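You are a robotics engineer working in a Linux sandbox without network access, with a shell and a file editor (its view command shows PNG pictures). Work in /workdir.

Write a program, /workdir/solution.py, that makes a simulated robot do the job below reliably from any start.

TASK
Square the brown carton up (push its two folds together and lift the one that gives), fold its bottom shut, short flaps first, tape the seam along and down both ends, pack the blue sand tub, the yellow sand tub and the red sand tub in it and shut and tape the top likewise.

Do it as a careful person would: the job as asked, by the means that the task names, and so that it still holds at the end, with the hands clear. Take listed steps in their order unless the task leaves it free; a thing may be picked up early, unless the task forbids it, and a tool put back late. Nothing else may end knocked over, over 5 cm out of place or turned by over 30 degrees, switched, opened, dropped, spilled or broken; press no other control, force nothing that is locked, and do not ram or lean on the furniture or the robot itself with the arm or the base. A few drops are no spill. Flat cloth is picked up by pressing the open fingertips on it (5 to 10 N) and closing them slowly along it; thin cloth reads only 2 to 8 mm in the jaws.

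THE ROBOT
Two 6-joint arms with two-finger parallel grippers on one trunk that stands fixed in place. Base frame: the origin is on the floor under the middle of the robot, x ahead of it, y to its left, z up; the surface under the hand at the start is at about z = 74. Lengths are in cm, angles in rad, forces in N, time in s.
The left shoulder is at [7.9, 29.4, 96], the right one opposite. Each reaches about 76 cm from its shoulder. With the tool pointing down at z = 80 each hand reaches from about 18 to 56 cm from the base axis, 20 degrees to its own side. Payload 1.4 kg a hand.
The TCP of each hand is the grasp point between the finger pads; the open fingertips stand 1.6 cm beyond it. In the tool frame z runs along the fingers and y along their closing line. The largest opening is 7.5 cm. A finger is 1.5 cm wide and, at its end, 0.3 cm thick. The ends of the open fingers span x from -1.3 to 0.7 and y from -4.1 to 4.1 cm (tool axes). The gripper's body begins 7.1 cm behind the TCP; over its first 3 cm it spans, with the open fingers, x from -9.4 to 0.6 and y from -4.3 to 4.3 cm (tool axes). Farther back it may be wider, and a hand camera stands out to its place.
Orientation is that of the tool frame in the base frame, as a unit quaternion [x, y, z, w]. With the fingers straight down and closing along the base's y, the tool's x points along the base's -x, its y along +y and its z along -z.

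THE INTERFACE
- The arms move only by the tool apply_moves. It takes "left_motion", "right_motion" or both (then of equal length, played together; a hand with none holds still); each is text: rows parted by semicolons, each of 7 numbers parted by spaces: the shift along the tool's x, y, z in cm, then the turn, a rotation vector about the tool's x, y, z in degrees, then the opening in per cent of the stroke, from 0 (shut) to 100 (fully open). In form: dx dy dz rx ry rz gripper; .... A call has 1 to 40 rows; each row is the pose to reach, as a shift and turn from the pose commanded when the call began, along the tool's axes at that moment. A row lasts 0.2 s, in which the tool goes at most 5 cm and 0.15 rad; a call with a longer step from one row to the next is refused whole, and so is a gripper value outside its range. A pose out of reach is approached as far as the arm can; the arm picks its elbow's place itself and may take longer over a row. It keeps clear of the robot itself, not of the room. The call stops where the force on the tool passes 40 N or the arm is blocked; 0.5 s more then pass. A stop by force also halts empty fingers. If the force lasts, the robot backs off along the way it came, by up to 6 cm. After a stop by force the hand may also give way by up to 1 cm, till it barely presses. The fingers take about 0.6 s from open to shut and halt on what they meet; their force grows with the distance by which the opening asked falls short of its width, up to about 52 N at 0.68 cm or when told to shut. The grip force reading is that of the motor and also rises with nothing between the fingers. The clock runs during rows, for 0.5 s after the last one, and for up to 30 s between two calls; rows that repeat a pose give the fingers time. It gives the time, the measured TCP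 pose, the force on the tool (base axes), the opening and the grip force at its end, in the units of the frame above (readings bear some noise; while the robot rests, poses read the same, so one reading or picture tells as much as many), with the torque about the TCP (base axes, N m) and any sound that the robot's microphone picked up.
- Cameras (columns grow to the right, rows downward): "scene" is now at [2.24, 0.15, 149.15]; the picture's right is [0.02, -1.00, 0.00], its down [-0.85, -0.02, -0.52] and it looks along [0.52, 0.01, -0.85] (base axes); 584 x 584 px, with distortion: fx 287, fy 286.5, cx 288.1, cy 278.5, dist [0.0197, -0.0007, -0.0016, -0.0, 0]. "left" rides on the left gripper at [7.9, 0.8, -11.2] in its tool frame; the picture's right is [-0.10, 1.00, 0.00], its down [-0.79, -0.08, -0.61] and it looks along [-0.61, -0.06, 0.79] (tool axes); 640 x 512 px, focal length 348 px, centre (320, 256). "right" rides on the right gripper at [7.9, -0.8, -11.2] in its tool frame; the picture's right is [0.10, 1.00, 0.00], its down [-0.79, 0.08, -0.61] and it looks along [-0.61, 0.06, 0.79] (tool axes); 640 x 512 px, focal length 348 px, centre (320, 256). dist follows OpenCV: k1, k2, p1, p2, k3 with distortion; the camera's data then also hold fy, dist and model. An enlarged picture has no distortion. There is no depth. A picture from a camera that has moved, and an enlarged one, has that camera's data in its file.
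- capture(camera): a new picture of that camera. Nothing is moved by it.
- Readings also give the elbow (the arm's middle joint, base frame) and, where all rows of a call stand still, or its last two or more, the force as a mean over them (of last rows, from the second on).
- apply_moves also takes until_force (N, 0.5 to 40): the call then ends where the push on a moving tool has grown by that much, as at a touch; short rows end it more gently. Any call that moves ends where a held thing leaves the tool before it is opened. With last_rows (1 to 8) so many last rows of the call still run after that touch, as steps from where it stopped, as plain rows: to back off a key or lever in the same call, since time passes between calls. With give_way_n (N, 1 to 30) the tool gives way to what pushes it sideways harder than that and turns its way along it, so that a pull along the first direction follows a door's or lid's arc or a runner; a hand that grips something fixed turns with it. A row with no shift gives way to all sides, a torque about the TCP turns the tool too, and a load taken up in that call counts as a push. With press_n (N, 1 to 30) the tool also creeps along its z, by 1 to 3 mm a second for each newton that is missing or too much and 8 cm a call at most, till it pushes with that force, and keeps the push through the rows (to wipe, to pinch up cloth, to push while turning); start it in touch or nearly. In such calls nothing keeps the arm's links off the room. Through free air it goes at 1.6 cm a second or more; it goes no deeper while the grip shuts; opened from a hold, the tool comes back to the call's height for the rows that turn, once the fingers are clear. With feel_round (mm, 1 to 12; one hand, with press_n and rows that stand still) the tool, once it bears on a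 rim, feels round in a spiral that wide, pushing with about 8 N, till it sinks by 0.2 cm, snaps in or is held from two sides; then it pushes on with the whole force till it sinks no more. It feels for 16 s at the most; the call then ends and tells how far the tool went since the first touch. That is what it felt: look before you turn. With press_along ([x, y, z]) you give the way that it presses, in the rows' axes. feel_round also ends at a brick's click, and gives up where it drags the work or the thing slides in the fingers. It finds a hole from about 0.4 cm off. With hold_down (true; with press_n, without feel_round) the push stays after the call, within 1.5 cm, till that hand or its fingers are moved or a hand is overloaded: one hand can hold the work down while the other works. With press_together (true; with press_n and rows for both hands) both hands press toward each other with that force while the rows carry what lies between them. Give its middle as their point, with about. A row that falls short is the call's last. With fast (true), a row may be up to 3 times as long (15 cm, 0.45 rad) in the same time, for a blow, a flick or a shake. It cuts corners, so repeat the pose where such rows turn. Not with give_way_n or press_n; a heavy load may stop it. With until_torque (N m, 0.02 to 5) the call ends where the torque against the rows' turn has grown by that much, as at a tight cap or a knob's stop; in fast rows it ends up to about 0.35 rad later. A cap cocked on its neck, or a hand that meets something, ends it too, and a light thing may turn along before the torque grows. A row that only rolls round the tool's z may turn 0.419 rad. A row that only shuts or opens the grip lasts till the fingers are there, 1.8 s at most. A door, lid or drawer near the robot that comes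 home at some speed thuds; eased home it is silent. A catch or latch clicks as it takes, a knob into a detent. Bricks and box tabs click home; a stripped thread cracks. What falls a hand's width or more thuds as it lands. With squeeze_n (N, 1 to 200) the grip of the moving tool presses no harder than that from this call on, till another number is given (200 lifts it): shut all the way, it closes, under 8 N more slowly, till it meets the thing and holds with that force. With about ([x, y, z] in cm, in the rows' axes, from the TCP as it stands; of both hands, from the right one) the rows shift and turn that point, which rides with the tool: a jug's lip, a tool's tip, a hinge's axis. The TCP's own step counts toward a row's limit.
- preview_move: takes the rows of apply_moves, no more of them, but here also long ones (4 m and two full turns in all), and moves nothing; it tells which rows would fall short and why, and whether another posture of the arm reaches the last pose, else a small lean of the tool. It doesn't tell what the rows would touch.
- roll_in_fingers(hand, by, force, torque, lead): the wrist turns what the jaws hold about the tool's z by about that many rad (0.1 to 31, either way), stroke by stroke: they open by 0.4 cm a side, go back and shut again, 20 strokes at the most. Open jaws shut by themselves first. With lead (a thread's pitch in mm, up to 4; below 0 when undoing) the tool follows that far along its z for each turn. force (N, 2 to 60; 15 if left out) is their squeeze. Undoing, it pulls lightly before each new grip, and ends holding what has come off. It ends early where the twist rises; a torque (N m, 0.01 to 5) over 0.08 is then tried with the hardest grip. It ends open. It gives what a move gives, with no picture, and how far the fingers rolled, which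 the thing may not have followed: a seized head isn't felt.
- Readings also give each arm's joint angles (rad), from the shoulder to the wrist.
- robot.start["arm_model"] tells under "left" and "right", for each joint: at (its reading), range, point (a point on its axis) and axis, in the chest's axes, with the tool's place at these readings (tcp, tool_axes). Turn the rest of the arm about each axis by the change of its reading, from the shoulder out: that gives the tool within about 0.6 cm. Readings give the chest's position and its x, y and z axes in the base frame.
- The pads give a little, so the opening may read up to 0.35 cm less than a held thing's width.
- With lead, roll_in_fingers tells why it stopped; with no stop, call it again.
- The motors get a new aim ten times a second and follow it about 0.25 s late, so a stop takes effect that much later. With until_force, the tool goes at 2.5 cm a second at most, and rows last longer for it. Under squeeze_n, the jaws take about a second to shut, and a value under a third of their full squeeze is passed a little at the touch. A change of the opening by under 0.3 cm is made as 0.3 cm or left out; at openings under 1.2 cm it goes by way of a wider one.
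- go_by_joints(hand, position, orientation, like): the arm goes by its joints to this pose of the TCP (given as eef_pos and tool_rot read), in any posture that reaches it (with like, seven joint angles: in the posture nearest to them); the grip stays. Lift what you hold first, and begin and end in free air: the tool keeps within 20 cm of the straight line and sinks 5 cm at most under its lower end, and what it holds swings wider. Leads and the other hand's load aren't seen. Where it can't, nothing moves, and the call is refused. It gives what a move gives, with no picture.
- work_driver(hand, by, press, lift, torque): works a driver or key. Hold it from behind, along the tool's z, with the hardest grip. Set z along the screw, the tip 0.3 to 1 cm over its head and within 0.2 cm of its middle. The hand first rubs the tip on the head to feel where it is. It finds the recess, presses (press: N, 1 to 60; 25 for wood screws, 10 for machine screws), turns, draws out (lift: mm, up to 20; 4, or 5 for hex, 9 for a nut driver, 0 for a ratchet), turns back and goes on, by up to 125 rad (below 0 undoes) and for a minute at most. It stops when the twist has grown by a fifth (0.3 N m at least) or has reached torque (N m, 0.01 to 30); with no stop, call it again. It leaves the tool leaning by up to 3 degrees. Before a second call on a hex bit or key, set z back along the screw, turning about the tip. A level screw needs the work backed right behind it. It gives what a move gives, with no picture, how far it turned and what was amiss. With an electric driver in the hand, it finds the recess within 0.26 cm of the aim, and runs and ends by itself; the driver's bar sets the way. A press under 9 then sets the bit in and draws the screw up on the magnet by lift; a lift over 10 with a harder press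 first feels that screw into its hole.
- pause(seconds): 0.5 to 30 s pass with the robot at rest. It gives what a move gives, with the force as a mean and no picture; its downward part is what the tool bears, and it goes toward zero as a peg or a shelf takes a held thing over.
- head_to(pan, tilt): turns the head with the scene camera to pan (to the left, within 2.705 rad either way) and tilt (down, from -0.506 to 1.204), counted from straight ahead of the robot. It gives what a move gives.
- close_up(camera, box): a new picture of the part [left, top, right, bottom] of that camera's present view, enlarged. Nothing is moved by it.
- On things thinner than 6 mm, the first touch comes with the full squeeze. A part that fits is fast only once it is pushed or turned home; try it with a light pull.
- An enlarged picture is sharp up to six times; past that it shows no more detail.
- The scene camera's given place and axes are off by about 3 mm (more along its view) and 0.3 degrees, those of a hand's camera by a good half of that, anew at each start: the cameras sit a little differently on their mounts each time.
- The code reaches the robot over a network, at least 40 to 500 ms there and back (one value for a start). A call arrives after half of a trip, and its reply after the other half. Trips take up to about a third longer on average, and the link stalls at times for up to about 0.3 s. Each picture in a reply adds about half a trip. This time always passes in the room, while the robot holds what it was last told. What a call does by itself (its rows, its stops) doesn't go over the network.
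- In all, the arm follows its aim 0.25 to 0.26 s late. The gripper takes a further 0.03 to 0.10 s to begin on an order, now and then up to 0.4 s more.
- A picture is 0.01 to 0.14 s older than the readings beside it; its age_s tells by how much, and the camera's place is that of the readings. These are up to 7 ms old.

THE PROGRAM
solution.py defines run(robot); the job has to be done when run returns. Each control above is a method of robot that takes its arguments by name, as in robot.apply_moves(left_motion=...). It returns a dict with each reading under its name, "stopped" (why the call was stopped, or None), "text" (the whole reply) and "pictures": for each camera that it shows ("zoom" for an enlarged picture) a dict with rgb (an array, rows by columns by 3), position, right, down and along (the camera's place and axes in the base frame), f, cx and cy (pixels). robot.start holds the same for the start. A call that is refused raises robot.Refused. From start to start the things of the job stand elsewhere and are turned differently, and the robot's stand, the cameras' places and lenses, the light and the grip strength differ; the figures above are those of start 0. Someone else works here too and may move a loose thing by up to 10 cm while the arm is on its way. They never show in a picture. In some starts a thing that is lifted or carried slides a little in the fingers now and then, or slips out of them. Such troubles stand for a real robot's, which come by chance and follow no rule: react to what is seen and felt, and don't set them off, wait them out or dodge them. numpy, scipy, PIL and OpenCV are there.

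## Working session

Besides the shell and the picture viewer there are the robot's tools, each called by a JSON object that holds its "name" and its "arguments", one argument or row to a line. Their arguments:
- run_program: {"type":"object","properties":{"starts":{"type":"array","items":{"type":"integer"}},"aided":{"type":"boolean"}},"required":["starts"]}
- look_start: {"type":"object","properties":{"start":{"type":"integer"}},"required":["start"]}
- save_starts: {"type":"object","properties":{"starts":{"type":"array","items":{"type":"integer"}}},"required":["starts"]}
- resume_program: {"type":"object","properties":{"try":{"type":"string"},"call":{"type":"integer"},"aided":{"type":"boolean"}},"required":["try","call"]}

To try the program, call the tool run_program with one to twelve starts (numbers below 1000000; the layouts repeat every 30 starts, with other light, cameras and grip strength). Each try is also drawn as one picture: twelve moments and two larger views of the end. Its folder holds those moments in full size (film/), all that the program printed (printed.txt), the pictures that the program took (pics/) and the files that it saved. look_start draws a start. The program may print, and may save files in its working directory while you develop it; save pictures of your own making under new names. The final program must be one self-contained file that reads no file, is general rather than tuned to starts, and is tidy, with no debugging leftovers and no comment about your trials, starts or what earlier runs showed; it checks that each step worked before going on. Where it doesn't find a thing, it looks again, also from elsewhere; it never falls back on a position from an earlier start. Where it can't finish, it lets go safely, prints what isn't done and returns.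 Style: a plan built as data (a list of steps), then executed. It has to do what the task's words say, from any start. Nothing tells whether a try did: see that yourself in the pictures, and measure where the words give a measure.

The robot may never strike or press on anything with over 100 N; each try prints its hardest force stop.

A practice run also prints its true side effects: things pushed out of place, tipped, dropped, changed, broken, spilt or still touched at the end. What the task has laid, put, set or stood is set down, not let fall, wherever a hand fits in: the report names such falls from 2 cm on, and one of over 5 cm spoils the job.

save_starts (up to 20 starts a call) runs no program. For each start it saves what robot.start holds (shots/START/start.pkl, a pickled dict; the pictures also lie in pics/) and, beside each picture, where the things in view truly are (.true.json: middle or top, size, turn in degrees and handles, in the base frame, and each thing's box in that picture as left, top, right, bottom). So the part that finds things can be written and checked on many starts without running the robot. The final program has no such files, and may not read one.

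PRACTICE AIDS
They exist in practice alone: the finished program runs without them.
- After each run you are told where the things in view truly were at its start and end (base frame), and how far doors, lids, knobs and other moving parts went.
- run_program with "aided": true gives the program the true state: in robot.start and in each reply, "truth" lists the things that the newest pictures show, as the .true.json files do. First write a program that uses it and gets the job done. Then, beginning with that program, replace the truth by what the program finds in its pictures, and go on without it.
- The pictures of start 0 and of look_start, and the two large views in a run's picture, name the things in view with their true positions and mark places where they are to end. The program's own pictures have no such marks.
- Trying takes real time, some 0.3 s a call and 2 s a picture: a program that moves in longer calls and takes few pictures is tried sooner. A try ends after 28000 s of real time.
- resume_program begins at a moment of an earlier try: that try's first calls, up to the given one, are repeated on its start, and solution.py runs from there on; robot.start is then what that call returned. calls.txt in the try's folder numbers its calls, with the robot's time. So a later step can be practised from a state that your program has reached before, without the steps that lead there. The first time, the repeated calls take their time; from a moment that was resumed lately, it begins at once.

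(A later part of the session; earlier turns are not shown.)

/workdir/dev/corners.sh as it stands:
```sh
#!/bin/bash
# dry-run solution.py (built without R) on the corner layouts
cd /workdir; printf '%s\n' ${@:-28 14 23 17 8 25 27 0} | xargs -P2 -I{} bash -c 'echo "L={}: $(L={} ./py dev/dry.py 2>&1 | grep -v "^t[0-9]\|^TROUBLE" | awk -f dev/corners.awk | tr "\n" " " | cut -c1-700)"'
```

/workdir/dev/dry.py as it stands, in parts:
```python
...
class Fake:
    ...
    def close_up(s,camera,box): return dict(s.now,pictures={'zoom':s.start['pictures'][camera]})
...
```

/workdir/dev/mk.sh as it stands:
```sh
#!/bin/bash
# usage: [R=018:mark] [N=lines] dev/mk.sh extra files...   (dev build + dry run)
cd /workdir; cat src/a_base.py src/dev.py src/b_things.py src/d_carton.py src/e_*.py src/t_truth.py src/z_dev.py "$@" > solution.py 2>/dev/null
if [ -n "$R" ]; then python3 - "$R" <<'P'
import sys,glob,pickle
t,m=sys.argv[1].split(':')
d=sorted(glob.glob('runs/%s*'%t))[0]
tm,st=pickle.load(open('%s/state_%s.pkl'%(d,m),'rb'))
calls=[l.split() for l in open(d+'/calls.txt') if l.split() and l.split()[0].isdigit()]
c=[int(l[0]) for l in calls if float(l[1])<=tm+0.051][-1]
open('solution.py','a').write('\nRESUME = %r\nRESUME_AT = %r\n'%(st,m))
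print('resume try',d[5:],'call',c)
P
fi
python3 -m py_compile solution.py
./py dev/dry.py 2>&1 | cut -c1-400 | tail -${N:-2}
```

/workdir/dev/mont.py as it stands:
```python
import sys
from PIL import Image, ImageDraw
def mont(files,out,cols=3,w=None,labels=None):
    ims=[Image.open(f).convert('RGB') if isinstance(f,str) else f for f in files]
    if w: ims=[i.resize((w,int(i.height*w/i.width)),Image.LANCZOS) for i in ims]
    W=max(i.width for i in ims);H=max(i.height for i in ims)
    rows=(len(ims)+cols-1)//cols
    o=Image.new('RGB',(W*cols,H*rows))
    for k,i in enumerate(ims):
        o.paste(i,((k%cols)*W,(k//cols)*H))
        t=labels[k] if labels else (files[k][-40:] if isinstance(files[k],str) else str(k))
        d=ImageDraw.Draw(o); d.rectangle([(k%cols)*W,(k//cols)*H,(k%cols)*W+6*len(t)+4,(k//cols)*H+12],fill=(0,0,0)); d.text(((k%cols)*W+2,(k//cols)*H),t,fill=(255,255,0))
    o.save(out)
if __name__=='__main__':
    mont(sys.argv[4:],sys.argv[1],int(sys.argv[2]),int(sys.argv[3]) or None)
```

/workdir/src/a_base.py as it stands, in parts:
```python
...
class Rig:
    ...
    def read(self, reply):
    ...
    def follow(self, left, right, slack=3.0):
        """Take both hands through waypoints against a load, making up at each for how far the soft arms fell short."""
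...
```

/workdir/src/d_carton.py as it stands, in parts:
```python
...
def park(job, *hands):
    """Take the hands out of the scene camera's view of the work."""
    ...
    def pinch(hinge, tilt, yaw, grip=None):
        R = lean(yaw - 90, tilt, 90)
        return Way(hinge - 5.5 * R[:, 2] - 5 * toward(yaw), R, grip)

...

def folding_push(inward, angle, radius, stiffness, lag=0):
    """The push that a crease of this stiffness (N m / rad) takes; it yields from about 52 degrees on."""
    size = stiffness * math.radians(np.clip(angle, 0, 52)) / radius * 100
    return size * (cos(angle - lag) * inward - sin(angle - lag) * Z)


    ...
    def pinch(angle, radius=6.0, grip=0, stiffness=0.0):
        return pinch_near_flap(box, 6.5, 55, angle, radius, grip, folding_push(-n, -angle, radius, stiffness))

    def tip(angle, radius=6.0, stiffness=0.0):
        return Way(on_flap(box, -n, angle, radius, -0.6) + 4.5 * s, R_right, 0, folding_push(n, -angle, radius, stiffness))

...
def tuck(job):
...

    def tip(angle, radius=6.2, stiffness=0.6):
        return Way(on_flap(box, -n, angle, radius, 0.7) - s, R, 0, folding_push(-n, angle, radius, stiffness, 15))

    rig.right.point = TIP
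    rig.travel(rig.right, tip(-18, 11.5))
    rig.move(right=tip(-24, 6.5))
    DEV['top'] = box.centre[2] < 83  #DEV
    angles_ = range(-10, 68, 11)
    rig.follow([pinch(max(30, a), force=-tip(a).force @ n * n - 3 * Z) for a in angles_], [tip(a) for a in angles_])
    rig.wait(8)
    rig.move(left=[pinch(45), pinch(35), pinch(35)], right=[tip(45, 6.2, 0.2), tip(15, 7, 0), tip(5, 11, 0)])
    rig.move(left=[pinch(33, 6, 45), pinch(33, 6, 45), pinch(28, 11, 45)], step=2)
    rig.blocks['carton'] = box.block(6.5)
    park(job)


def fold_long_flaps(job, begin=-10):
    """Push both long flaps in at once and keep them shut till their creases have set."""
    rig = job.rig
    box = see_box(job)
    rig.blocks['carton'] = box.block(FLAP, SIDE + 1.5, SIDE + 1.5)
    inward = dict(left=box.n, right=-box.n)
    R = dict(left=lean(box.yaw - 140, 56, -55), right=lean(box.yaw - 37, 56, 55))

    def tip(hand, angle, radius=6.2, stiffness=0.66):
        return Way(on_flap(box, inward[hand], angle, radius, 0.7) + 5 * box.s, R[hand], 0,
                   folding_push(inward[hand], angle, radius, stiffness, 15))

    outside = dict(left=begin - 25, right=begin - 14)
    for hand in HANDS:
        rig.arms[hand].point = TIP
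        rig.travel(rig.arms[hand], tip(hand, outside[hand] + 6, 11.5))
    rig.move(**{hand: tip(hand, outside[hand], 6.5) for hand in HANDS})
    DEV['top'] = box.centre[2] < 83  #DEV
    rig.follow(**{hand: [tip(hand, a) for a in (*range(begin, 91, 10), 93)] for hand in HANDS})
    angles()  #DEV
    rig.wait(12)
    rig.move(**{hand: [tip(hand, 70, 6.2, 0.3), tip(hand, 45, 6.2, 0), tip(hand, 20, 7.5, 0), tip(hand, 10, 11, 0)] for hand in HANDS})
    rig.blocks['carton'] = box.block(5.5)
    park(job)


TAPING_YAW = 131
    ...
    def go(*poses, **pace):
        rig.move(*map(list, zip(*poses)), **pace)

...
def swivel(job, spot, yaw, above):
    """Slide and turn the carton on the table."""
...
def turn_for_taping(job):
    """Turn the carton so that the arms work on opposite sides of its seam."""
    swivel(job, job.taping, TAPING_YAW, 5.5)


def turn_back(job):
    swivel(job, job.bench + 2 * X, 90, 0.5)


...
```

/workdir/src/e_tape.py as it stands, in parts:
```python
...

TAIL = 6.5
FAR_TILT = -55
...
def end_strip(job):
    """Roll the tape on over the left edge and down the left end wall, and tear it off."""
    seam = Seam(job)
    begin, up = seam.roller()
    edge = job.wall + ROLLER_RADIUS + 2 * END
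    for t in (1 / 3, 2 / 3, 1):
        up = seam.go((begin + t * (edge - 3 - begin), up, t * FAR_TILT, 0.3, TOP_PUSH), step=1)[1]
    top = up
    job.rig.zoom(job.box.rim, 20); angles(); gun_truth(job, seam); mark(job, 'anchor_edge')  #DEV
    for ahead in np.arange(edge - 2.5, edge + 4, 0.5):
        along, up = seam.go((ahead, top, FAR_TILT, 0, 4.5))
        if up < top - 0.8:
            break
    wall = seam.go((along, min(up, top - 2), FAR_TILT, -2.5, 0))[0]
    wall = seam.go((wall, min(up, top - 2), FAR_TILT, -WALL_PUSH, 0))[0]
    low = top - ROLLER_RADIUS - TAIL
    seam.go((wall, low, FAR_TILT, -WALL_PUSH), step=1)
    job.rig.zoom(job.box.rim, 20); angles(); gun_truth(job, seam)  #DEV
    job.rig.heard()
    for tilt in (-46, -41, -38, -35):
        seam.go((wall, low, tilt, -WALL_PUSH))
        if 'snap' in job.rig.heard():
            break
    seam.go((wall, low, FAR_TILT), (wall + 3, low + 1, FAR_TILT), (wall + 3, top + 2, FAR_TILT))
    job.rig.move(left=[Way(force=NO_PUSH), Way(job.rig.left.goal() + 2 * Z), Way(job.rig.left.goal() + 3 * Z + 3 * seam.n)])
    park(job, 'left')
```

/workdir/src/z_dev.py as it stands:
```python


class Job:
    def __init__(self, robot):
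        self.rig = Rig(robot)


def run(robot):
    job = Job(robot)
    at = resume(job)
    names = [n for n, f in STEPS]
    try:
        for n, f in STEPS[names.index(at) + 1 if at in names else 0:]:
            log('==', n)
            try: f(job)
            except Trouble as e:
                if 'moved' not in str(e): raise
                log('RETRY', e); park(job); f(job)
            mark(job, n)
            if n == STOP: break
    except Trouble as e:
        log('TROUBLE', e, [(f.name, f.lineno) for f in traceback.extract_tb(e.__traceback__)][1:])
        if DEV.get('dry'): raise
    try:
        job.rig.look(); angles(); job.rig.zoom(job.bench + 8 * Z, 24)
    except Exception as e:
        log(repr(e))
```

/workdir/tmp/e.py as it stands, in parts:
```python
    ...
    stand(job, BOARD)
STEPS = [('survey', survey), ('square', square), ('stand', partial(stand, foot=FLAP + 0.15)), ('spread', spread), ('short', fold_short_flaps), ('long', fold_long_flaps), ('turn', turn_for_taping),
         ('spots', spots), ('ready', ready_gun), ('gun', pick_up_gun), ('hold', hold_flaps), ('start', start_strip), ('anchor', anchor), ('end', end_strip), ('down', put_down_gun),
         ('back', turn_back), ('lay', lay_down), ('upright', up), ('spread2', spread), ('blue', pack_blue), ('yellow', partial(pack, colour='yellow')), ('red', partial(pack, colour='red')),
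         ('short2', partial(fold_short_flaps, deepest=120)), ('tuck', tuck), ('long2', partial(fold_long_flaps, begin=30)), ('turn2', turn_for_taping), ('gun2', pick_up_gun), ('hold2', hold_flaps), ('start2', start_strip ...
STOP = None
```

```bash
cd /workdir && D=$(ls -d runs/058*); ls $D/film; ./py dev/mont.py tmp/m.png 2 700 $D/pics/437_zoom.png $D/pics/454_zoom.png $D/pics/459_zoom.png $D/film/$(ls $D/film | tail -1)
```

```text
00_792s.png
01_860s.png
02_904s.png
03_905s.png
04_954s.png
05_969s.png
06_1022s.png
07_1056s.png
08_1057s.png
09_1078s.png
10_1131s.png
11_1131s.png
```

View /workdir/tmp/m.png

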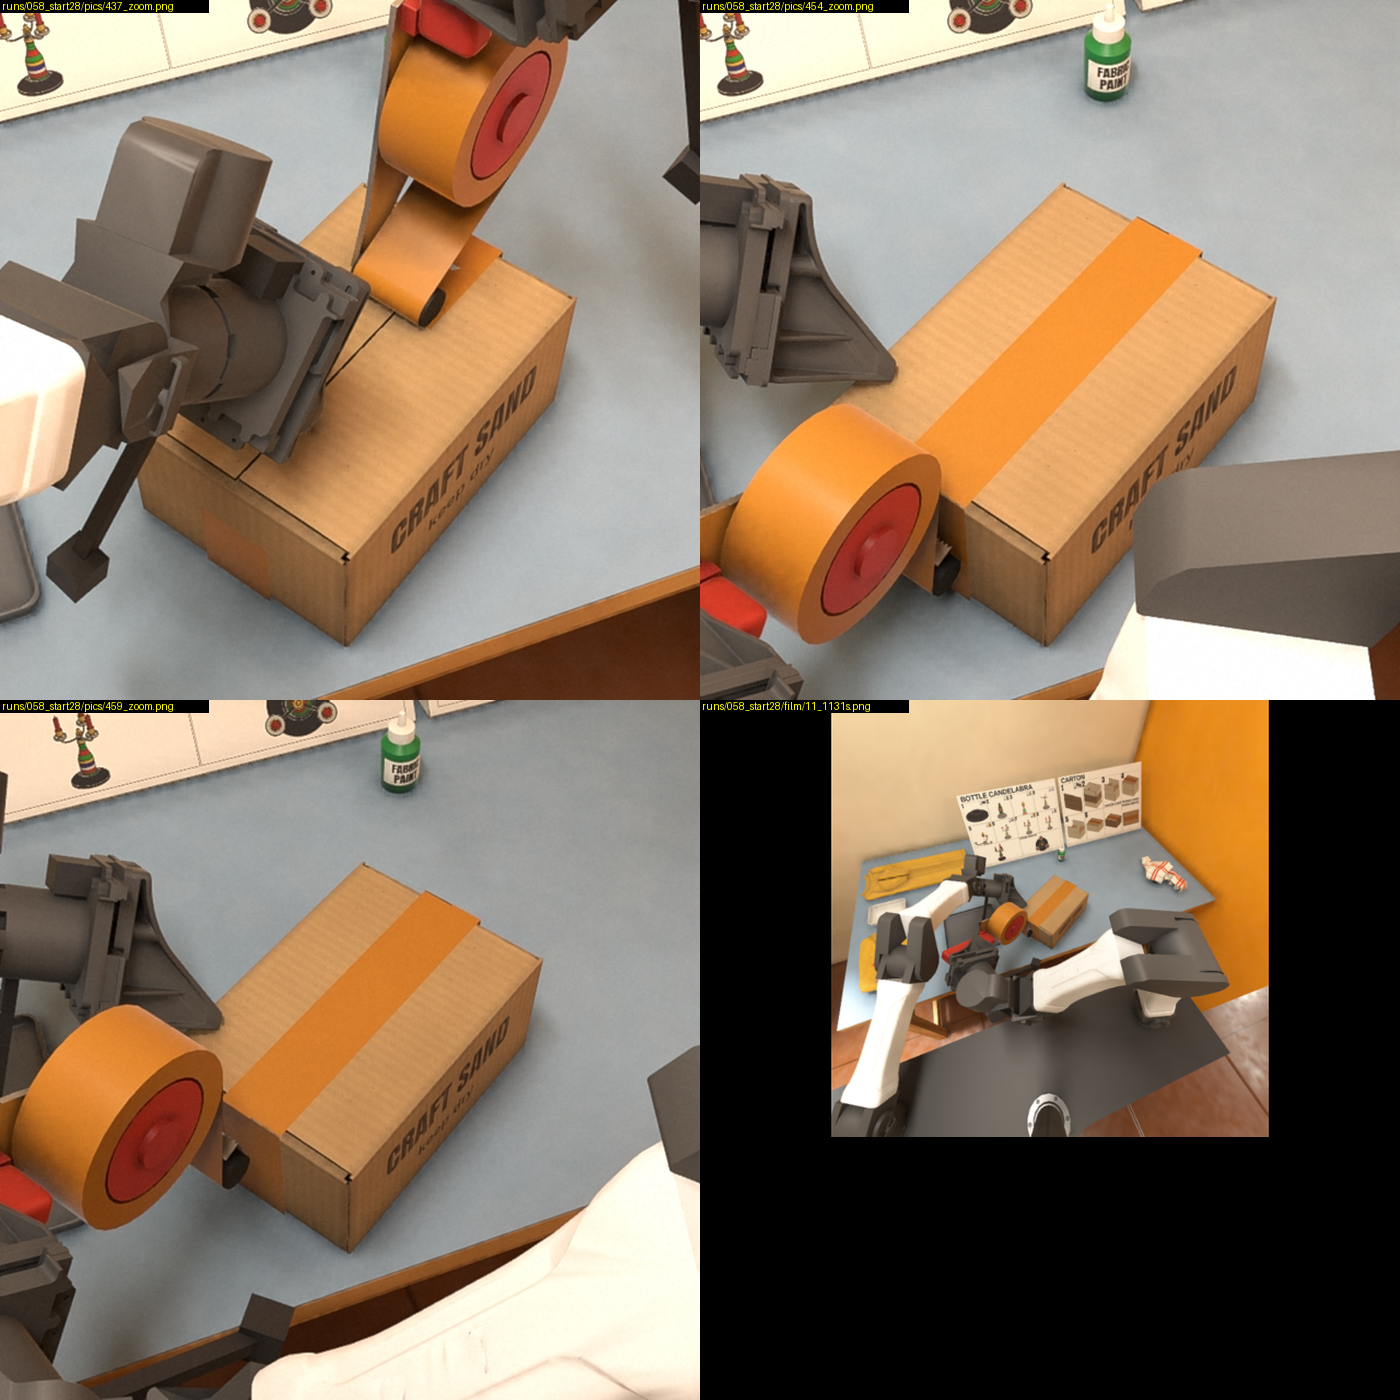

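```bash
cd /workdir && for r in 042 043; do D=$(ls -d runs/$r*); grep -E "^t[0-9]+ \(|GUN|CARTON|==" $D/log.txt | cut -c1-140 | tail -32; done
```

```text
t406 (-0.1 0.1 0.0 3.8) -> s 0.90 z 0.51 n 0.08 
t407 (1.9 0.9 0.0 0.0 6.0) -> s 2.46 z 0.63 n -0.01 
t410 (8.4 0.6 0.0 0.5 6.0) -> s 8.00 z 0.62 n 0.16  rip
== anchor
== end
t421 (12.3 0.6 -19.0 0.3 6.0) -> s 12.51 z 0.36 n -0.20  rip
t423 (16.6 0.4 -38.0 0.3 6.0) -> s 16.42 z 0.12 n -0.25  rip
t424 (20.8 0.1 -57.0 0.3 6.0) -> s 20.69 z -0.08 n 0.03  rip
   GUN true-model s 0.2 n 0.4 z 0.7 -50.0 90
t426 (21.3 -0.1 -57.0 0.0 4.5) -> s 20.92 z -0.03 n -0.07  rip
t427 (21.8 -0.1 -57.0 0.0 4.5) -> s 21.29 z -0.01 n -0.18 
t428 (22.3 -0.1 -57.0 0.0 4.5) -> s 21.74 z -0.01 n -0.22 
t429 (22.8 -0.1 -57.0 0.0 4.5) -> s 21.89 z -0.02 n -0.49 
t430 (23.3 -0.1 -57.0 0.0 4.5) -> s 21.97 z 0.01 n -0.87 
t431 (23.8 -0.1 -57.0 0.0 4.5) -> s 22.10 z -0.01 n -1.30 
t432 (24.3 -0.1 -57.0 0.0 4.5) -> s 22.23 z 0.01 n -1.97 
t433 (24.8 -0.1 -57.0 0.0 4.5) -> s 22.38 z -0.01 n -2.33 
t434 (25.3 -0.1 -57.0 0.0 4.5) -> s 22.46 z 0.03 n -2.74 
t435 (25.8 -0.1 -57.0 0.0 4.5) -> s 22.59 z 0.03 n -3.12 
t436 (26.3 -0.1 -57.0 0.0 4.5) -> s 22.75 z 0.02 n -3.41 
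t437 (26.8 -0.1 -57.0 0.0 4.5) -> s 22.85 z 0.07 n -3.74 
t438 (27.3 -0.1 -57.0 0.0 4.5) -> s 23.05 z 0.02 n -4.03 
t440 (23.1 -2.1 -57.0 -2.5 0.0) -> s 20.42 z 0.08 n -1.64 
t441 (20.4 -2.1 -57.0 -3.8 0.0) -> s 17.22 z 0.07 n -2.15  snap
t444 (17.2 -7.8 -57.0 -3.8) -> s 12.50 z -0.34 n -0.85  rip
   GUN true-model s 0.5 n 0.4 z 1.0 -53.0 94
t445 (17.2 -7.8 -47.0 -3.8) -> s 11.35 z -0.20 n 0.12  rip
t446 (17.2 -7.8 -40.0 -3.8) -> s 11.09 z -0.07 n 0.92 
t448 (17.2 -7.8 -33.0 -3.8) -> s 10.68 z 0.09 n 2.10 
t451 (19.7 1.9 -57.0) -> s 19.27 z 2.21 n 0.06  snap, rip
t454 (-6.0 2.9) -> s -5.99 z 2.81 n 0.17  snap
== down
== anchor
== end
t420 (12.3 0.6 -18.3 0.3 6.0) -> s 12.37 z 0.38 n -0.24  ripheard: rip
t422 (16.6 0.4 -36.7 0.3 6.0) -> s 16.36 z 0.17 n -0.28  rip
t424 (20.8 0.2 -55.0 0.3 6.0) -> s 20.62 z -0.05 n -0.03  rip
   GUN true-model s 0.2 n 0.5 z 0.7 -50.0 90
t426 (21.3 -0.0 -55.0 0.0 4.5) -> s 20.89 z -0.01 n -0.07  rip
t427 (21.8 -0.0 -55.0 0.0 4.5) -> s 21.33 z -0.02 n -0.14 
t428 (22.3 -0.0 -55.0 0.0 4.5) -> s 21.78 z -0.00 n -0.14 
t429 (22.8 -0.0 -55.0 0.0 4.5) -> s 22.27 z -0.00 n -0.20 
t430 (23.3 -0.0 -55.0 0.0 4.5) -> s 24.00 z -1.24 n -0.04 
t431 (24.0 -2.0 -55.0 -2.5 0.0) -> s 23.60 z -1.69 n -0.28 
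t432 (23.6 -2.0 -55.0 -3.8 0.0) -> s 23.48 z -1.84 n -0.18  rip
t434 (23.5 -7.7 -55.0 -3.8) -> s 23.56 z -7.40 n 0.30  rip
   GUN true-model s 0.6 n 0.5 z 0.5 -48.0 91
t436 (23.5 -7.7 -47.0 -3.8) -> s 23.68 z -7.49 n 0.47 
t437 (23.5 -7.7 -40.0 -3.8) -> s 23.24 z -7.33 n 0.18  snap
t439 (23.5 -7.7 -33.0 -3.8) -> s 23.63 z -6.29 n 1.28 
t442 (26.0 2.0 -55.0) -> s 25.32 z 1.31 n -0.66 
== down
```

```bash
cd /workdir && cat dev/dry.py; cat dev/sol.py; cat dev/corners.awk; ls dev tmp
```

```text
import sys,os,pickle,time,traceback
import numpy as np
from scipy.spatial.transform import Rotation as Rot
os.makedirs('/tmp/dry',exist_ok=True); os.chdir('/tmp/dry')
g={'__name__':'lib'}; exec(compile(open('/workdir/solution.py').read(),'solution.py','exec'),g)
HANDS=g['HANDS']; vec=g['vec']; Z=g['Z']; Box=g['Box']
class Fake:
    class Refused(Exception): pass
    def __init__(s):
        s.start=pickle.load(open('/workdir/shots/28/start.pkl','rb'))
        s.now=dict(s.start); s.now['stopped']=None; s.now['text']=''
        s.kin={h:g['Arm'](h,s.start['arm_model'][h],vec(0,0,96)) for h in HANDS}
        s.q={h:s.kin[h].q0.copy() for h in HANDS}
        s.cmd={h:s.kin[h].chain(s.q[h])[:2] for h in HANDS}
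        s.gap=99; s.rows={h:[] for h in HANDS}; s.true={}
    def put(s,h,p,R,q):
        s.q[h]=q; s.cmd[h]=(p,R); s.now[h+'_eef_pos']=p; s.now[h+'_tool_rot']=Rot.from_matrix(R).as_quat(); s.now[h+'_joint angles']=np.insert(q,2,0)
    def apply_moves(s,**k):
        rows={h:[np.array(r.split(),float) for r in k[h+'_motion'].split(';')] for h in HANDS if h+'_motion' in k}
        base=dict(s.cmd); n=len(next(iter(rows.values()))); arms=g['DEV']['rig'].arms; worst=99
        for i in range(n):
            for h in rows:
                r=rows[h][i]; p0,R0=base[h]; prev=s.cmd[h]
                p=p0+R0@r[:3]; R=R0@Rot.from_rotvec(np.radians(r[3:6])).as_matrix()
                assert np.linalg.norm(p-prev[0])<=5.001 and np.linalg.norm(g['rotvec'](prev[1].T@R))<=.1501,'step'
                s.put(h,p,R,s.kin[h].ik(p,R,s.q[h])[0]); s.now[h+'_width']=round(max(r[6]*.075,g['DEV'].get('width',{}).get(h,0)),2)
            if s.rows:
                for h in rows: s.true[h]=s.rows[h].pop(0)
            a,b=[arms[h].balls(s.true.get(h,s.q[h])) for h in HANDS]
            Dm=np.linalg.norm(a[:,None,:3]-b[None,:,:3],axis=2)-a[:,None,3]-b[None,:,3]
            if Dm.min()<worst: worst=Dm.min(); pair=tuple(int(t) for t in np.unravel_index(Dm.argmin(),Dm.shape))
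        for h in rows:
            p,R=s.kin[h].chain(s.true[h])[:2]; s.now[h+'_eef_pos']=p; s.now[h+'_tool_rot']=Rot.from_matrix(R).as_quat(); s.now[h+'_joint angles']=np.insert(s.true[h],2,0)
        if worst<3: print('   arms gap %.1f'%worst,'%d/%d'%pair)
        s.gap=min(s.gap,worst)
        s.now['time']+=n*.2+.5
        return dict(s.now,text='')
    def pause(s,seconds): s.now['time']+=seconds; return dict(s.now)
    def capture(s,camera): return dict(s.now,pictures={camera:s.start['pictures'][camera]})
    def close_up(s,camera,box): return dict(s.now,pictures={'zoom':s.start['pictures'][camera]})
    def head_to(s,**k): return dict(s.now)
r=Fake()
dr=g['dev_row']
g['dev_row']=lambda a,q,m:(dr(a,q,m),r.rows[a.name].append(q))
if 'RESUME' in g:
    st=pickle.loads(g['RESUME'])
    for h in HANDS:
        a=st['arms'][h]; r.put(h,*a['command'],r.kin[h].ik(*a['command'],a['q'])[0])
    r.start=dict(r.now,pictures=r.start['pictures'])
def see_box(job):
    b=job.rig.blocks['carton']
    if os.environ.get('BOX') and not g['DEV'].get('boxed'):
        g['DEV']['boxed']=1; v=[float(x) for x in os.environ['BOX'].split(',')]; return Box(vec(*v[:3]),v[3])
    if abs(b.half[2]-15.8)<.01: return Box(g['level'](b.centre,81.85),b.yaw)
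    if abs(b.half[2]-.25*0-(17.95/2))<.01: g['DEV']['up']=1
    return Box(g['level'](b.centre,79.4 if g['DEV'].get('up') or getattr(job,'up',0) else 86.65),b.yaw)
LAY=pickle.load(open('/workdir/dev/layouts.pkl','rb'))[int(os.environ.get('L',28))]
D=vec(*LAY['d'],0)
g.update(see_room=lambda job:(35+D[0],g['Block'](vec(*LAY['tray'][:2],74),LAY['tray'][2],vec(9.5,9.5,1.2))),see_flat=lambda job:job.flat,see_box=see_box,
  see_gun=lambda job:getattr(job,'gun',None) or g['Gun'](vec(59.7,-53.6,76.9)+D,0),angles=lambda:0,mark=lambda j,n:print('   margin %.2f'%g['DEV']['margin'],g['DEV']['margin_q'] if g['DEV']['margin']<.12 else '') or g['DEV'].update(margin=9),
  see_tub=lambda job,c:job.rig.blocks[c].centre+2.1*Z if c in job.rig.blocks else g['level'](LAY['tubs'][c],78.6))
if 'Seam' in g:
    real=g['Seam'].roller
    def roller(m):
        a,u=real(m); F=m.arm.force; fs=F@m.s; E=2*g['END']
        if fs>2: return (-1.2,u) if u<.4 else (1.0,1.2)
        if F[2]<-2: return (a,1.2) if a<E+.4 else (E+1.2,-1.5)
        if fs<-2: return E+1.2,u
        return a,u
    g['Seam'].roller=roller
g['DEV']['dry']=True
t=time.time()
try: g['run'](r); print('DRY OK arms gap %.1f'%r.gap,'time',round(r.now['time']),'cpu %.1f'%(time.time()-t))
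except Exception as e: print('DRY FAIL',repr(e),[(f.name,f.lineno) for f in traceback.extract_tb(e.__traceback__)][1:])
import sys,pickle,itertools
g={'__name__':'lib'}
exec(compile(open('/workdir/solution.py').read(),'solution.py','exec'),g)
globals().update({k:v for k,v in g.items() if not k.startswith('__')})
np.set_printoptions(precision=2,suppress=True,linewidth=200)
def arms():
    A={h:Arm(h,ARM0[h],vec(0,0,96)) for h in HANDS}
    for a in A.values(): a.q=a.q0; a.grip=0
    return A
def cloud(b,long=0,short=90):
    P=[]
    for i,t,w,a in ((b.n,b.s,10.7,long),(-b.n,b.s,10.7,long),(b.s,b.n,7.2,short),(-b.s,b.n,7.2,short)):
        for x in np.linspace(-w,w,15):
            P+=[on_flap(b,i,a,r,0)+x*t for r in (0,2,4,6,7.5)]+[on_flap(b,i,0,r,0)+x*t for r in (-2.5,-5,-8)]
    return np.c_[P,np.full(len(P),0.2)]
/^==/{n=$2;g=99;next}
/arms gap/&&!/DRY/{if($3<g)g=$3;next}
/margin/{printf "%s %s%s, ",n,$2,(g<99?"/"g:"");next}
{print}
dev:
align.py
base.py
corners.awk
corners.sh
dry.py
fake.py
geo.py
last.sh
layouts.pkl
lib.py
mk.sh
mont.py
off.py
sol.py
z.sh

tmp:
a.py
a2.py
b.py
b2.py
c.py
calres.pkl
e.py
f.py
g.py
k.py
l.py
lay.py
m.png
m2.png
o.py
o2.py
r.py
s.py
s2.py
s3.py
t.py
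v.py
x.py
```

```bash
cd /workdir && D=$(ls -d runs/058*); ./py - <<'P'
from PIL import Image
import glob
D=glob.glob('runs/058*')[0]
a=Image.open(D+'/pics/459_zoom.png'); print(a.size)
w=a.size[0]
b=a.crop((int(w*.25),int(w*.5),int(w*.55),int(w*.8))).resize((700,700),Image.LANCZOS)
c=Image.open(D+'/pics/458_scene.png').crop((300,75,430,205)).resize((700,700),Image.LANCZOS)
m=Image.new('RGB',(1400,700)); m.paste(b,(0,0)); m.paste(c,(700,0)); m.save('tmp/m.png')
P
cat py; ls runs/00[1-6]*/pics | head -50
```

```text
(584, 584)
#!/bin/bash
runs/002_start1/pics:
000_left.json
000_left.png
000_right.json
000_right.png
000_scene.json
000_scene.png

runs/004_start0/pics:
000_left.json
000_left.png
000_right.json
000_right.png
000_scene.json
000_scene.png
006_scene.json
006_scene.png
007_zoom.json
007_zoom.png
008_zoom.json
008_zoom.png
009_zoom.json
009_zoom.png
010_zoom.json
010_zoom.png
012_right.json
012_right.png
014_right.json
014_right.png
017_right.json
017_right.png
020_right.json
020_right.png

runs/005_start0/pics:
000_left.json
000_left.png
000_right.json
000_right.png
000_scene.json
000_scene.png
003_scene.json
003_scene.png
005_zoom.json
005_zoom.png
008_zoom.json
008_zoom.png
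009_zoom.json
009_zoom.png
012_zoom.json
```

View /workdir/tmp/m.png

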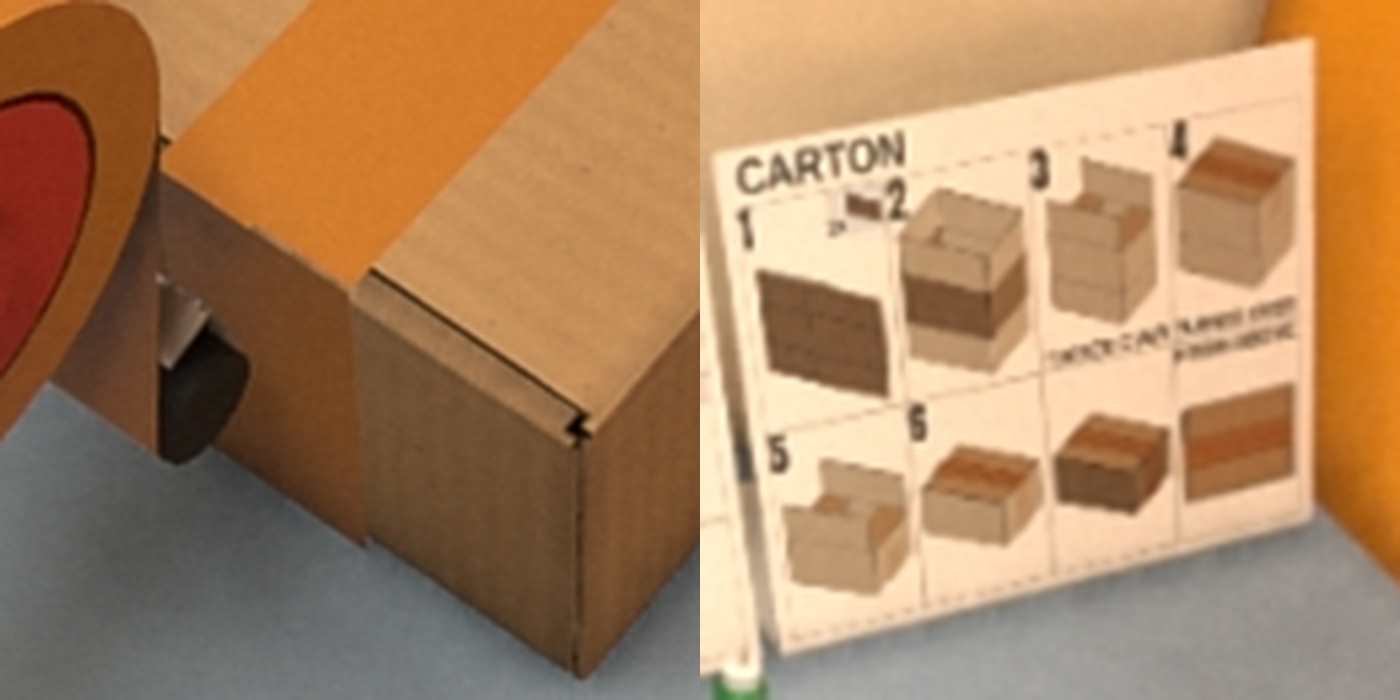

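```bash
cd /workdir && D=$(ls -d runs/058*); sed -n '/== tuck/,/== gun2/p' $D/log.txt | cut -c1-170 | grep -v "^t.*e(-\?0.[0-3] -\?0.[0-3] -\?0.[0-3]) w...\s*$"; ls -l --time-style=full-iso $D/solution.py $D/film.png | cut -c24-
```

```text
== tuck
   CARTON (46.0 -20.1 79.2) yaw 88 roll -0 pitch 0 a 89 cost 0.01 6
   ANG Btf=-11 Bw=91 rbf=90 rtf=78 rw=89 [53.7, -20.3, 79.2] -92.0 90
t915 l (39.0 -11.3 90.3) e(0.1 -0.0 0.4) w0.2 
t923 r (44.7 -14.8 83.1) e(-0.0 -0.2 -0.5) F(0.0 0.0 -5.0)lag(-0.4 -0.7 -1.2) w7.5 
   ANG Btf=2 Bw=91 fbf=90 ftf=-5 ltf=104 lw=89 rbf=90 rtf=106 rw=89 [53.9, -20.3, 79.2] -93.0 90
t926 l (41.7 -11.4 89.5) e(0.4 -0.1 0.4) F(2.0 -0.1 -2.0)lag(0.6 0.4 -1.4) w0.2 
   ANG Bbf=90 Btf=27 Bw=91 fbf=90 ftf=-5 ltf=105 lw=89 rbf=90 rtf=107 rw=89 [54.1, -20.4, 79.2] -93.0 90
   ANG Bbf=90 Btf=27 Bw=91 fbf=90 ftf=-5 ltf=82 lw=89 rbf=90 rtf=86 rw=89 [54.1, -20.4, 79.2] -93.0 90
t934 r (57.0 -21.5 89.9) e(0.5 -0.2 0.9) w0.0 
   F 82 86 28 2 miss (-0.2 0.3 -0.4) (-1.1 0.2 -0.7) extra (0.0 0.0 0.0) (0.0 0.0 0.0)
   F 82 86 28 11 miss (-0.2 0.2 -0.4) (-0.6 0.1 -0.7) extra (-0.2 0.2 -0.3) (-0.9 0.1 -0.6)
   F 82 86 28 13 miss (-0.1 -0.0 -0.3) (-0.6 0.2 -0.8) extra (-0.3 0.4 -0.6) (-1.3 0.2 -1.1)
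   F 82 86 28 16 miss (0.1 -0.1 -0.3) (-0.8 0.3 -0.8) extra (-0.4 0.3 -0.9) (-1.8 0.4 -1.8)
   F 83 86 31 20 miss (0.1 -0.2 -0.2) (-1.3 0.4 -1.0) extra (-0.3 0.3 -1.1) (-2.1 0.5 -2.1)
   F 89 89 43 75 miss (-0.1 -0.2 -0.2) (3.3 -0.5 2.4) extra (-0.3 0.1 -1.3) (-2.2 0.6 -2.0)
   F 89 89 54 78 miss (-0.2 -0.1 -0.1) (2.3 -0.5 1.9) extra (-0.3 -0.0 -1.4) (0.5 0.2 -0.1)
   F 89 89 65 79 miss (-0.3 0.1 0.0) (1.5 -0.4 1.2) extra (-0.5 -0.1 -1.5) (2.3 -0.2 1.5)
t959 l (43.9 -11.5 94.0) e(-0.1 0.0 -0.6) w3.4 
MARK tuck 968.8
== long2
   CARTON (45.7 -20.2 79.2) yaw 84 roll 0 pitch -0 a 89 cost 0.02 8
   ANG Bbf=90 Btf=34 Bw=91 ftf=46 rbf=90 rtf=86 rw=89 [53.3, -21.0, 79.2] -96.0 90
t983 l (38.5 -14.4 90.8) e(0.7 0.0 0.7) F(0.9 -0.1 0.2)lag(-0.1 -0.0 -0.3) w0.0 r (52.7 -16.0 90.7) e(-1.7 0.8 -0.8) F(-2.8 0.3 -0.0)lag(0.1 -0.2 0.0) w0.0 
   F 88 87 40 58 miss (-2.5 -0.9 -0.6) (2.3 -0.8 1.4) extra (0.0 0.0 0.0) (0.0 0.0 0.0)
   F 88 88 45 60 miss (-2.0 -0.8 -0.6) (1.8 -0.5 1.1) extra (-2.0 -0.7 -0.5) (1.9 -0.7 1.2)
   F 89 88 57 71 miss (-1.5 -0.8 0.3) (2.1 -0.3 1.5) extra (-2.7 -1.0 -0.8) (2.5 -0.8 1.5)
   F 89 89 61 76 miss (-0.9 -0.8 0.0) (1.9 -0.3 1.4) extra (-2.8 -1.1 -0.4) (2.5 -0.6 1.6)
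   F 89 89 79 84 miss (-0.4 -0.6 1.0) (1.4 0.0 1.4) extra (-2.7 -1.4 -0.3) (2.4 -0.5 1.7)
   F 90 90 88 90 miss (0.3 -0.5 0.9) (1.0 0.2 1.3) extra (-2.5 -1.6 0.4) (2.3 -0.3 1.9)
   F 90 90 90 90 miss (0.5 -0.2 0.1) (0.8 0.2 0.3) extra (-2.1 -1.8 1.1) (2.2 -0.2 2.0)
   F 90 90 90 90 miss (0.4 0.4 -0.2) (0.8 0.2 0.0) extra (-1.7 -2.0 1.2) (2.4 -0.0 1.9)
   ANG Bbf=90 Btf=90 Bw=91 ftf=90 ltf=90 lw=89 rbf=90 rtf=90 rw=89 [53.3, -21.0, 79.2] -96.0 90
MARK long2 1022.0
== turn2
   CARTON (46.4 -19.9 79.2) yaw 81 roll 0 pitch -0 a 89 cost 0.01 7
   ANG Bbf=90 Btf=53 Bw=91 ftf=53 rtf=88 rw=89 [54.0, -21.1, 79.2] -99.0 90
t1035 l (45.3 -8.1 80.2) e(-0.0 -0.3 0.4) F(-0.8 -4.9 0.0)lag(-0.8 -1.6 0.9) w0.0 r (41.6 -30.9 80.2) e(0.0 -0.3 0.1) F(0.8 4.9 0.0)lag(-0.4 2.4 0.3) w0.0 
t1036 l (45.3 -8.3 80.2) e(-0.0 -0.0 0.4) F(-0.8 -4.9 0.0)lag(-0.8 -1.8 0.9) w0.0 r (41.6 -31.1 80.2) e(0.0 -0.0 0.0) F(0.8 4.9 0.0)lag(-0.4 2.2 0.4) w0.0 
   CARTON (46.5 -19.5 79.2) yaw 80 roll -0 pitch -0 a 89 cost 0.02 9
t1041 l (38.3 -14.0 80.2) e(0.7 0.1 0.5) F(3.3 -3.8 0.0)lag(0.9 -1.6 2.8) w0.0 r (53.5 -31.4 80.2) e(-0.0 -0.8 -0.2) F(-3.3 3.8 0.0)lag(-1.8 2.8 -0.1) w0.0 
   CARTON (48.1 -21.4 79.2) yaw 122 roll 0 pitch -0 a 89 cost 0.04 9
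MARK turn2 1056.2
== gun2
t 1082541 1970-01-01 00:00:00.000000000 +0000 runs/058_start28/film.png
t   74056 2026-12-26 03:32:54.850871231 +0000 runs/058_start28/solution.py
```

```bash
cd /workdir && python3 - <<'P'
import re
def sub(f,a,b):
    s=open(f).read(); assert a in s,(f,a); open(f,'w').write(s.replace(a,b))
f='src/d_carton.py'
sub(f,"def folding_push(inward, angle, radius, stiffness, lag=0):","def folding_push(inward, angle, radius, stiffness, lag=0, rest=0):")
sub(f,"np.clip(angle, 0, 52)) / radius","np.clip(angle - rest, 0, 52)) / radius")
sub(f,"""    angles_ = range(-10, 68, 11)
    rig.follow([pinch(max(30, a), force=-tip(a).force @ n * n - 3 * Z) for a in angles_], [tip(a) for a in angles_])
""","""    sweep = list(zip((40, 48, 53, 57, 60, 63, 65, 67), range(-10, 68, 11)))
    rig.follow([pinch(near, force=-tip(far).force @ n * n - 3 * Z) for near, far in sweep], [tip(far) for _, far in sweep])
""")
sub(f,"def fold_long_flaps(job, begin=-10):","def fold_long_flaps(job, rest=-10):")
sub(f,"folding_push(inward[hand], angle, radius, stiffness, 15))","folding_push(inward[hand], angle, radius, stiffness, 15, max(0, rest)))")
sub(f,"left=begin - 25, right=begin - 14","left=rest - 25, right=rest - 14")
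sub(f,"range(begin, 91, 10)","range(rest, 91, 10)")
sub(f,"swivel(job, job.taping, TAPING_YAW, 5.5)","swivel(job, job.taping, TAPING_YAW + 5, 5.5)")
sub(f,"swivel(job, job.bench + 2 * X, 90, 0.5)","swivel(job, job.bench + 2 * X, 87, 0.5)")
f='src/e_tape.py'
sub(f,"TAIL = 6.5","TAIL = 5.5")
sub(f,"""    seam.go((wall, low, FAR_TILT), (wall + 3, low + 1, FAR_TILT), (wall + 3, top + 2, FAR_TILT))
""","""    seam.go((wall, low, tilt - 5), (wall + 1.5, low, tilt - 5))
""")
sub(f,"""    park(job, 'left')""","""    park(job, 'left')
    seam.go((wall + 3, low + 1, tilt - 5), (wall + 3, top + 2, tilt - 5))""")
sub('tmp/e.py','begin=30','rest=40')
s=open('tmp/e.py').read()
s=s.replace("STEPS = [('survey', survey),","""def board(job):
    job.rig.robot.close_up(camera='scene', box=[300, 75, 430, 205])
STEPS = [('survey', survey), ('board', board),""").replace("('spots', spots), ","")
open('tmp/e.py','w').write(s)
P
N=1 dev/mk.sh tmp/e.py; dev/corners.sh 28
```

```text
DRY OK arms gap 1.1 time 894 cpu 12.9
L=28: SPOTS (52.0 -18.6 74.0) (46.0 -20.5 74.0) (48.0 -20.5 74.0) survey 0.26, board 9.00, square 0.38, stand 0.17, spread 0.38/2.7, short 0.29/1.7, long 0.38/1.1, turn 0.14, ready 0.38, gun 0.39, hold 0.51, start 0.45, anchor 0.72, end 0.60, end 0.44, down 0.38, back 0.14, lay 0.38, upright 0.14, spread2 0.38/2.7,    direct blue -1    pass blue (49.5 13.7 78.6) (39.5 2.0 78.2) 2.1873225952924646    TUB None blue 0.34,    direct yellow 3    TUB None yellow 0.38,    direct red -1    pass red (58.5 12.0 78.6) (39.5 2.0 78.2) 3    TUB None red 0.29, short2 0.38/1.7, tuck 0.12, long2 0.38/1.1, turn2 0.14, gun2 0.39, hold2 0.52, start2 0.45, anchor2 0.72, end2 0.37, end2 0.29, down2 0.38, home 0.38, DR
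```

{"name": "run_program", "arguments": {
  "starts": [28],
  "aided": true
}}

```text
start 28: the program ran to its end; ended at 254 s after 96 calls; force stops 0; side effects: none; picture: runs/059_start28/film.png
truly, at the start (base frame, cm): brown carton middle [51.5, -16.0, 74.2], turned -90.0 degrees; blue sand tub middle [49.5, 13.7, 76.5], turned -109.0 degrees; brown carton inside top [47.0, -16.0, 81.8], turned -90.0 degrees; yellow sand tub middle [52.3, 4.3, 76.5], turned -71.0 degrees; red sand tub middle [58.5, 12.0, 76.5], turned -102.0 degrees; brown carton left bottom flap middle [43.0, -12.5, 74.8], turned to 0.0 degrees (shut 90.0, open 0.0); brown carton front bottom flap middle [42.6, -16.0, 74.2], turned to 0.0 degrees (shut 90.0, open 0.0); brown carton back bottom flap middle [42.6, -31.0, 75.1], turned to 0.0 degrees (shut 90.0, open 0.0); brown carton left wall middle [51.5, -12.5, 74.8], turned to 2.0 degrees (shut 90.0, open 0.0); brown carton back wall middle [51.5, -31.0, 75.1], turned to 178.0 degrees (shut 90.0, open 0.0); brown carton left top flap middle [60.0, -12.5, 74.8], turned to 0.0 degrees (shut 90.0, open 0.0); brown carton front top flap middle [60.4, -16.0, 74.2], turned to 0.0 degrees (shut 90.0, open 0.0); folded yellow t-shirt middle [51.8, 35.8, 77.1], turned -89.0 degrees; folded yellow t-shirt middle [52.9, 35.1, 75.0], turned -91.0 degrees; brown carton back top flap middle [60.4, -31.0, 75.1], turned to 0.0 degrees (shut 90.0, open 0.0); order tray middle [53.5, 9.0, 74.6], turned -90.0 degrees
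truly, at the end (base frame, cm): brown carton middle [36.0, -18.3, 86.6], turned -156.0 degrees; blue sand tub middle [49.5, 13.7, 76.5], turned -109.0 degrees; brown carton inside top [39.1, -25.3, 91.1], turned -156.0 degrees; yellow sand tub middle [52.3, 4.3, 76.5], turned -71.0 degrees; red sand tub middle [58.5, 12.0, 76.5], turned -102.0 degrees; brown carton right wall middle [28.7, -30.1, 86.6], turned to 87.4 degrees (shut 90.0, open 0.0); brown carton right bottom flap middle [32.2, -28.7, 91.6], turned to 85.9 degrees (shut 90.0, open 0.0); brown carton back bottom flap middle [41.7, -32.6, 95.5], turned to 0.1 degrees (shut 90.0, open 0.0); brown carton right top flap middle [28.6, -30.1, 78.2], turned to -0.0 degrees (shut 90.0, open 0.0); brown carton back wall middle [41.7, -32.6, 86.6], turned to 92.6 degrees (shut 90.0, open 0.0); brown carton back top flap middle [41.7, -32.6, 77.8], turned to -0.1 degrees (shut 90.0, open 0.0); brown carton front bottom flap middle [35.9, -18.3, 95.5], turned to -1.1 degrees (shut 90.0, open 0.0); folded yellow t-shirt middle [51.8, 35.8, 77.1], turned -89.0 degrees; brown carton left bottom flap middle [45.5, -22.3, 91.3], turned to 90.2 degrees (shut 90.0, open 0.0); folded yellow t-shirt middle [52.9, 35.1, 75.0], turned -91.0 degrees; brown carton front top flap middle [36.0, -18.4, 77.8], turned to 1.5 degrees (shut 90.0, open 0.0)
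truly, parts that move: brown carton left bottom flap turns from 90 (shut) to 0 (open) degrees: 0 at the start, 0 to 145.7 on the way, 90.2 at the end; brown carton front bottom flap turns from 90 (shut) to 0 (open) degrees: 0 at the start, -35.2 to 10.2 on the way, -1.1 at the end; brown carton back bottom flap turns from 90 (shut) to 0 (open) degrees: 0 at the start, -20.6 to 24.7 on the way, 0.1 at the end; brown carton left wall turns from 90 (shut) to 0 (open) degrees: 2 at the start, 2 to 135 on the way, 87.4 at the end; brown carton back wall turns from 90 (shut) to 0 (open) degrees: 178 at the start, 45 to 178 on the way, 92.6 at the end; brown carton left top flap turns from 90 (shut) to 0 (open) degrees: 0 at the start, 0 to 0.3 on the way, 0.3 at the end; brown carton front top flap turns from 90 (shut) to 0 (open) degrees: 0 at the start, -1.4 to 5.7 on the way, 1.5 at the end; brown carton back top flap turns from 90 (shut) to 0 (open) degrees: 0 at the start, -0.6 to 5.9 on the way, -0.1 at the end
```

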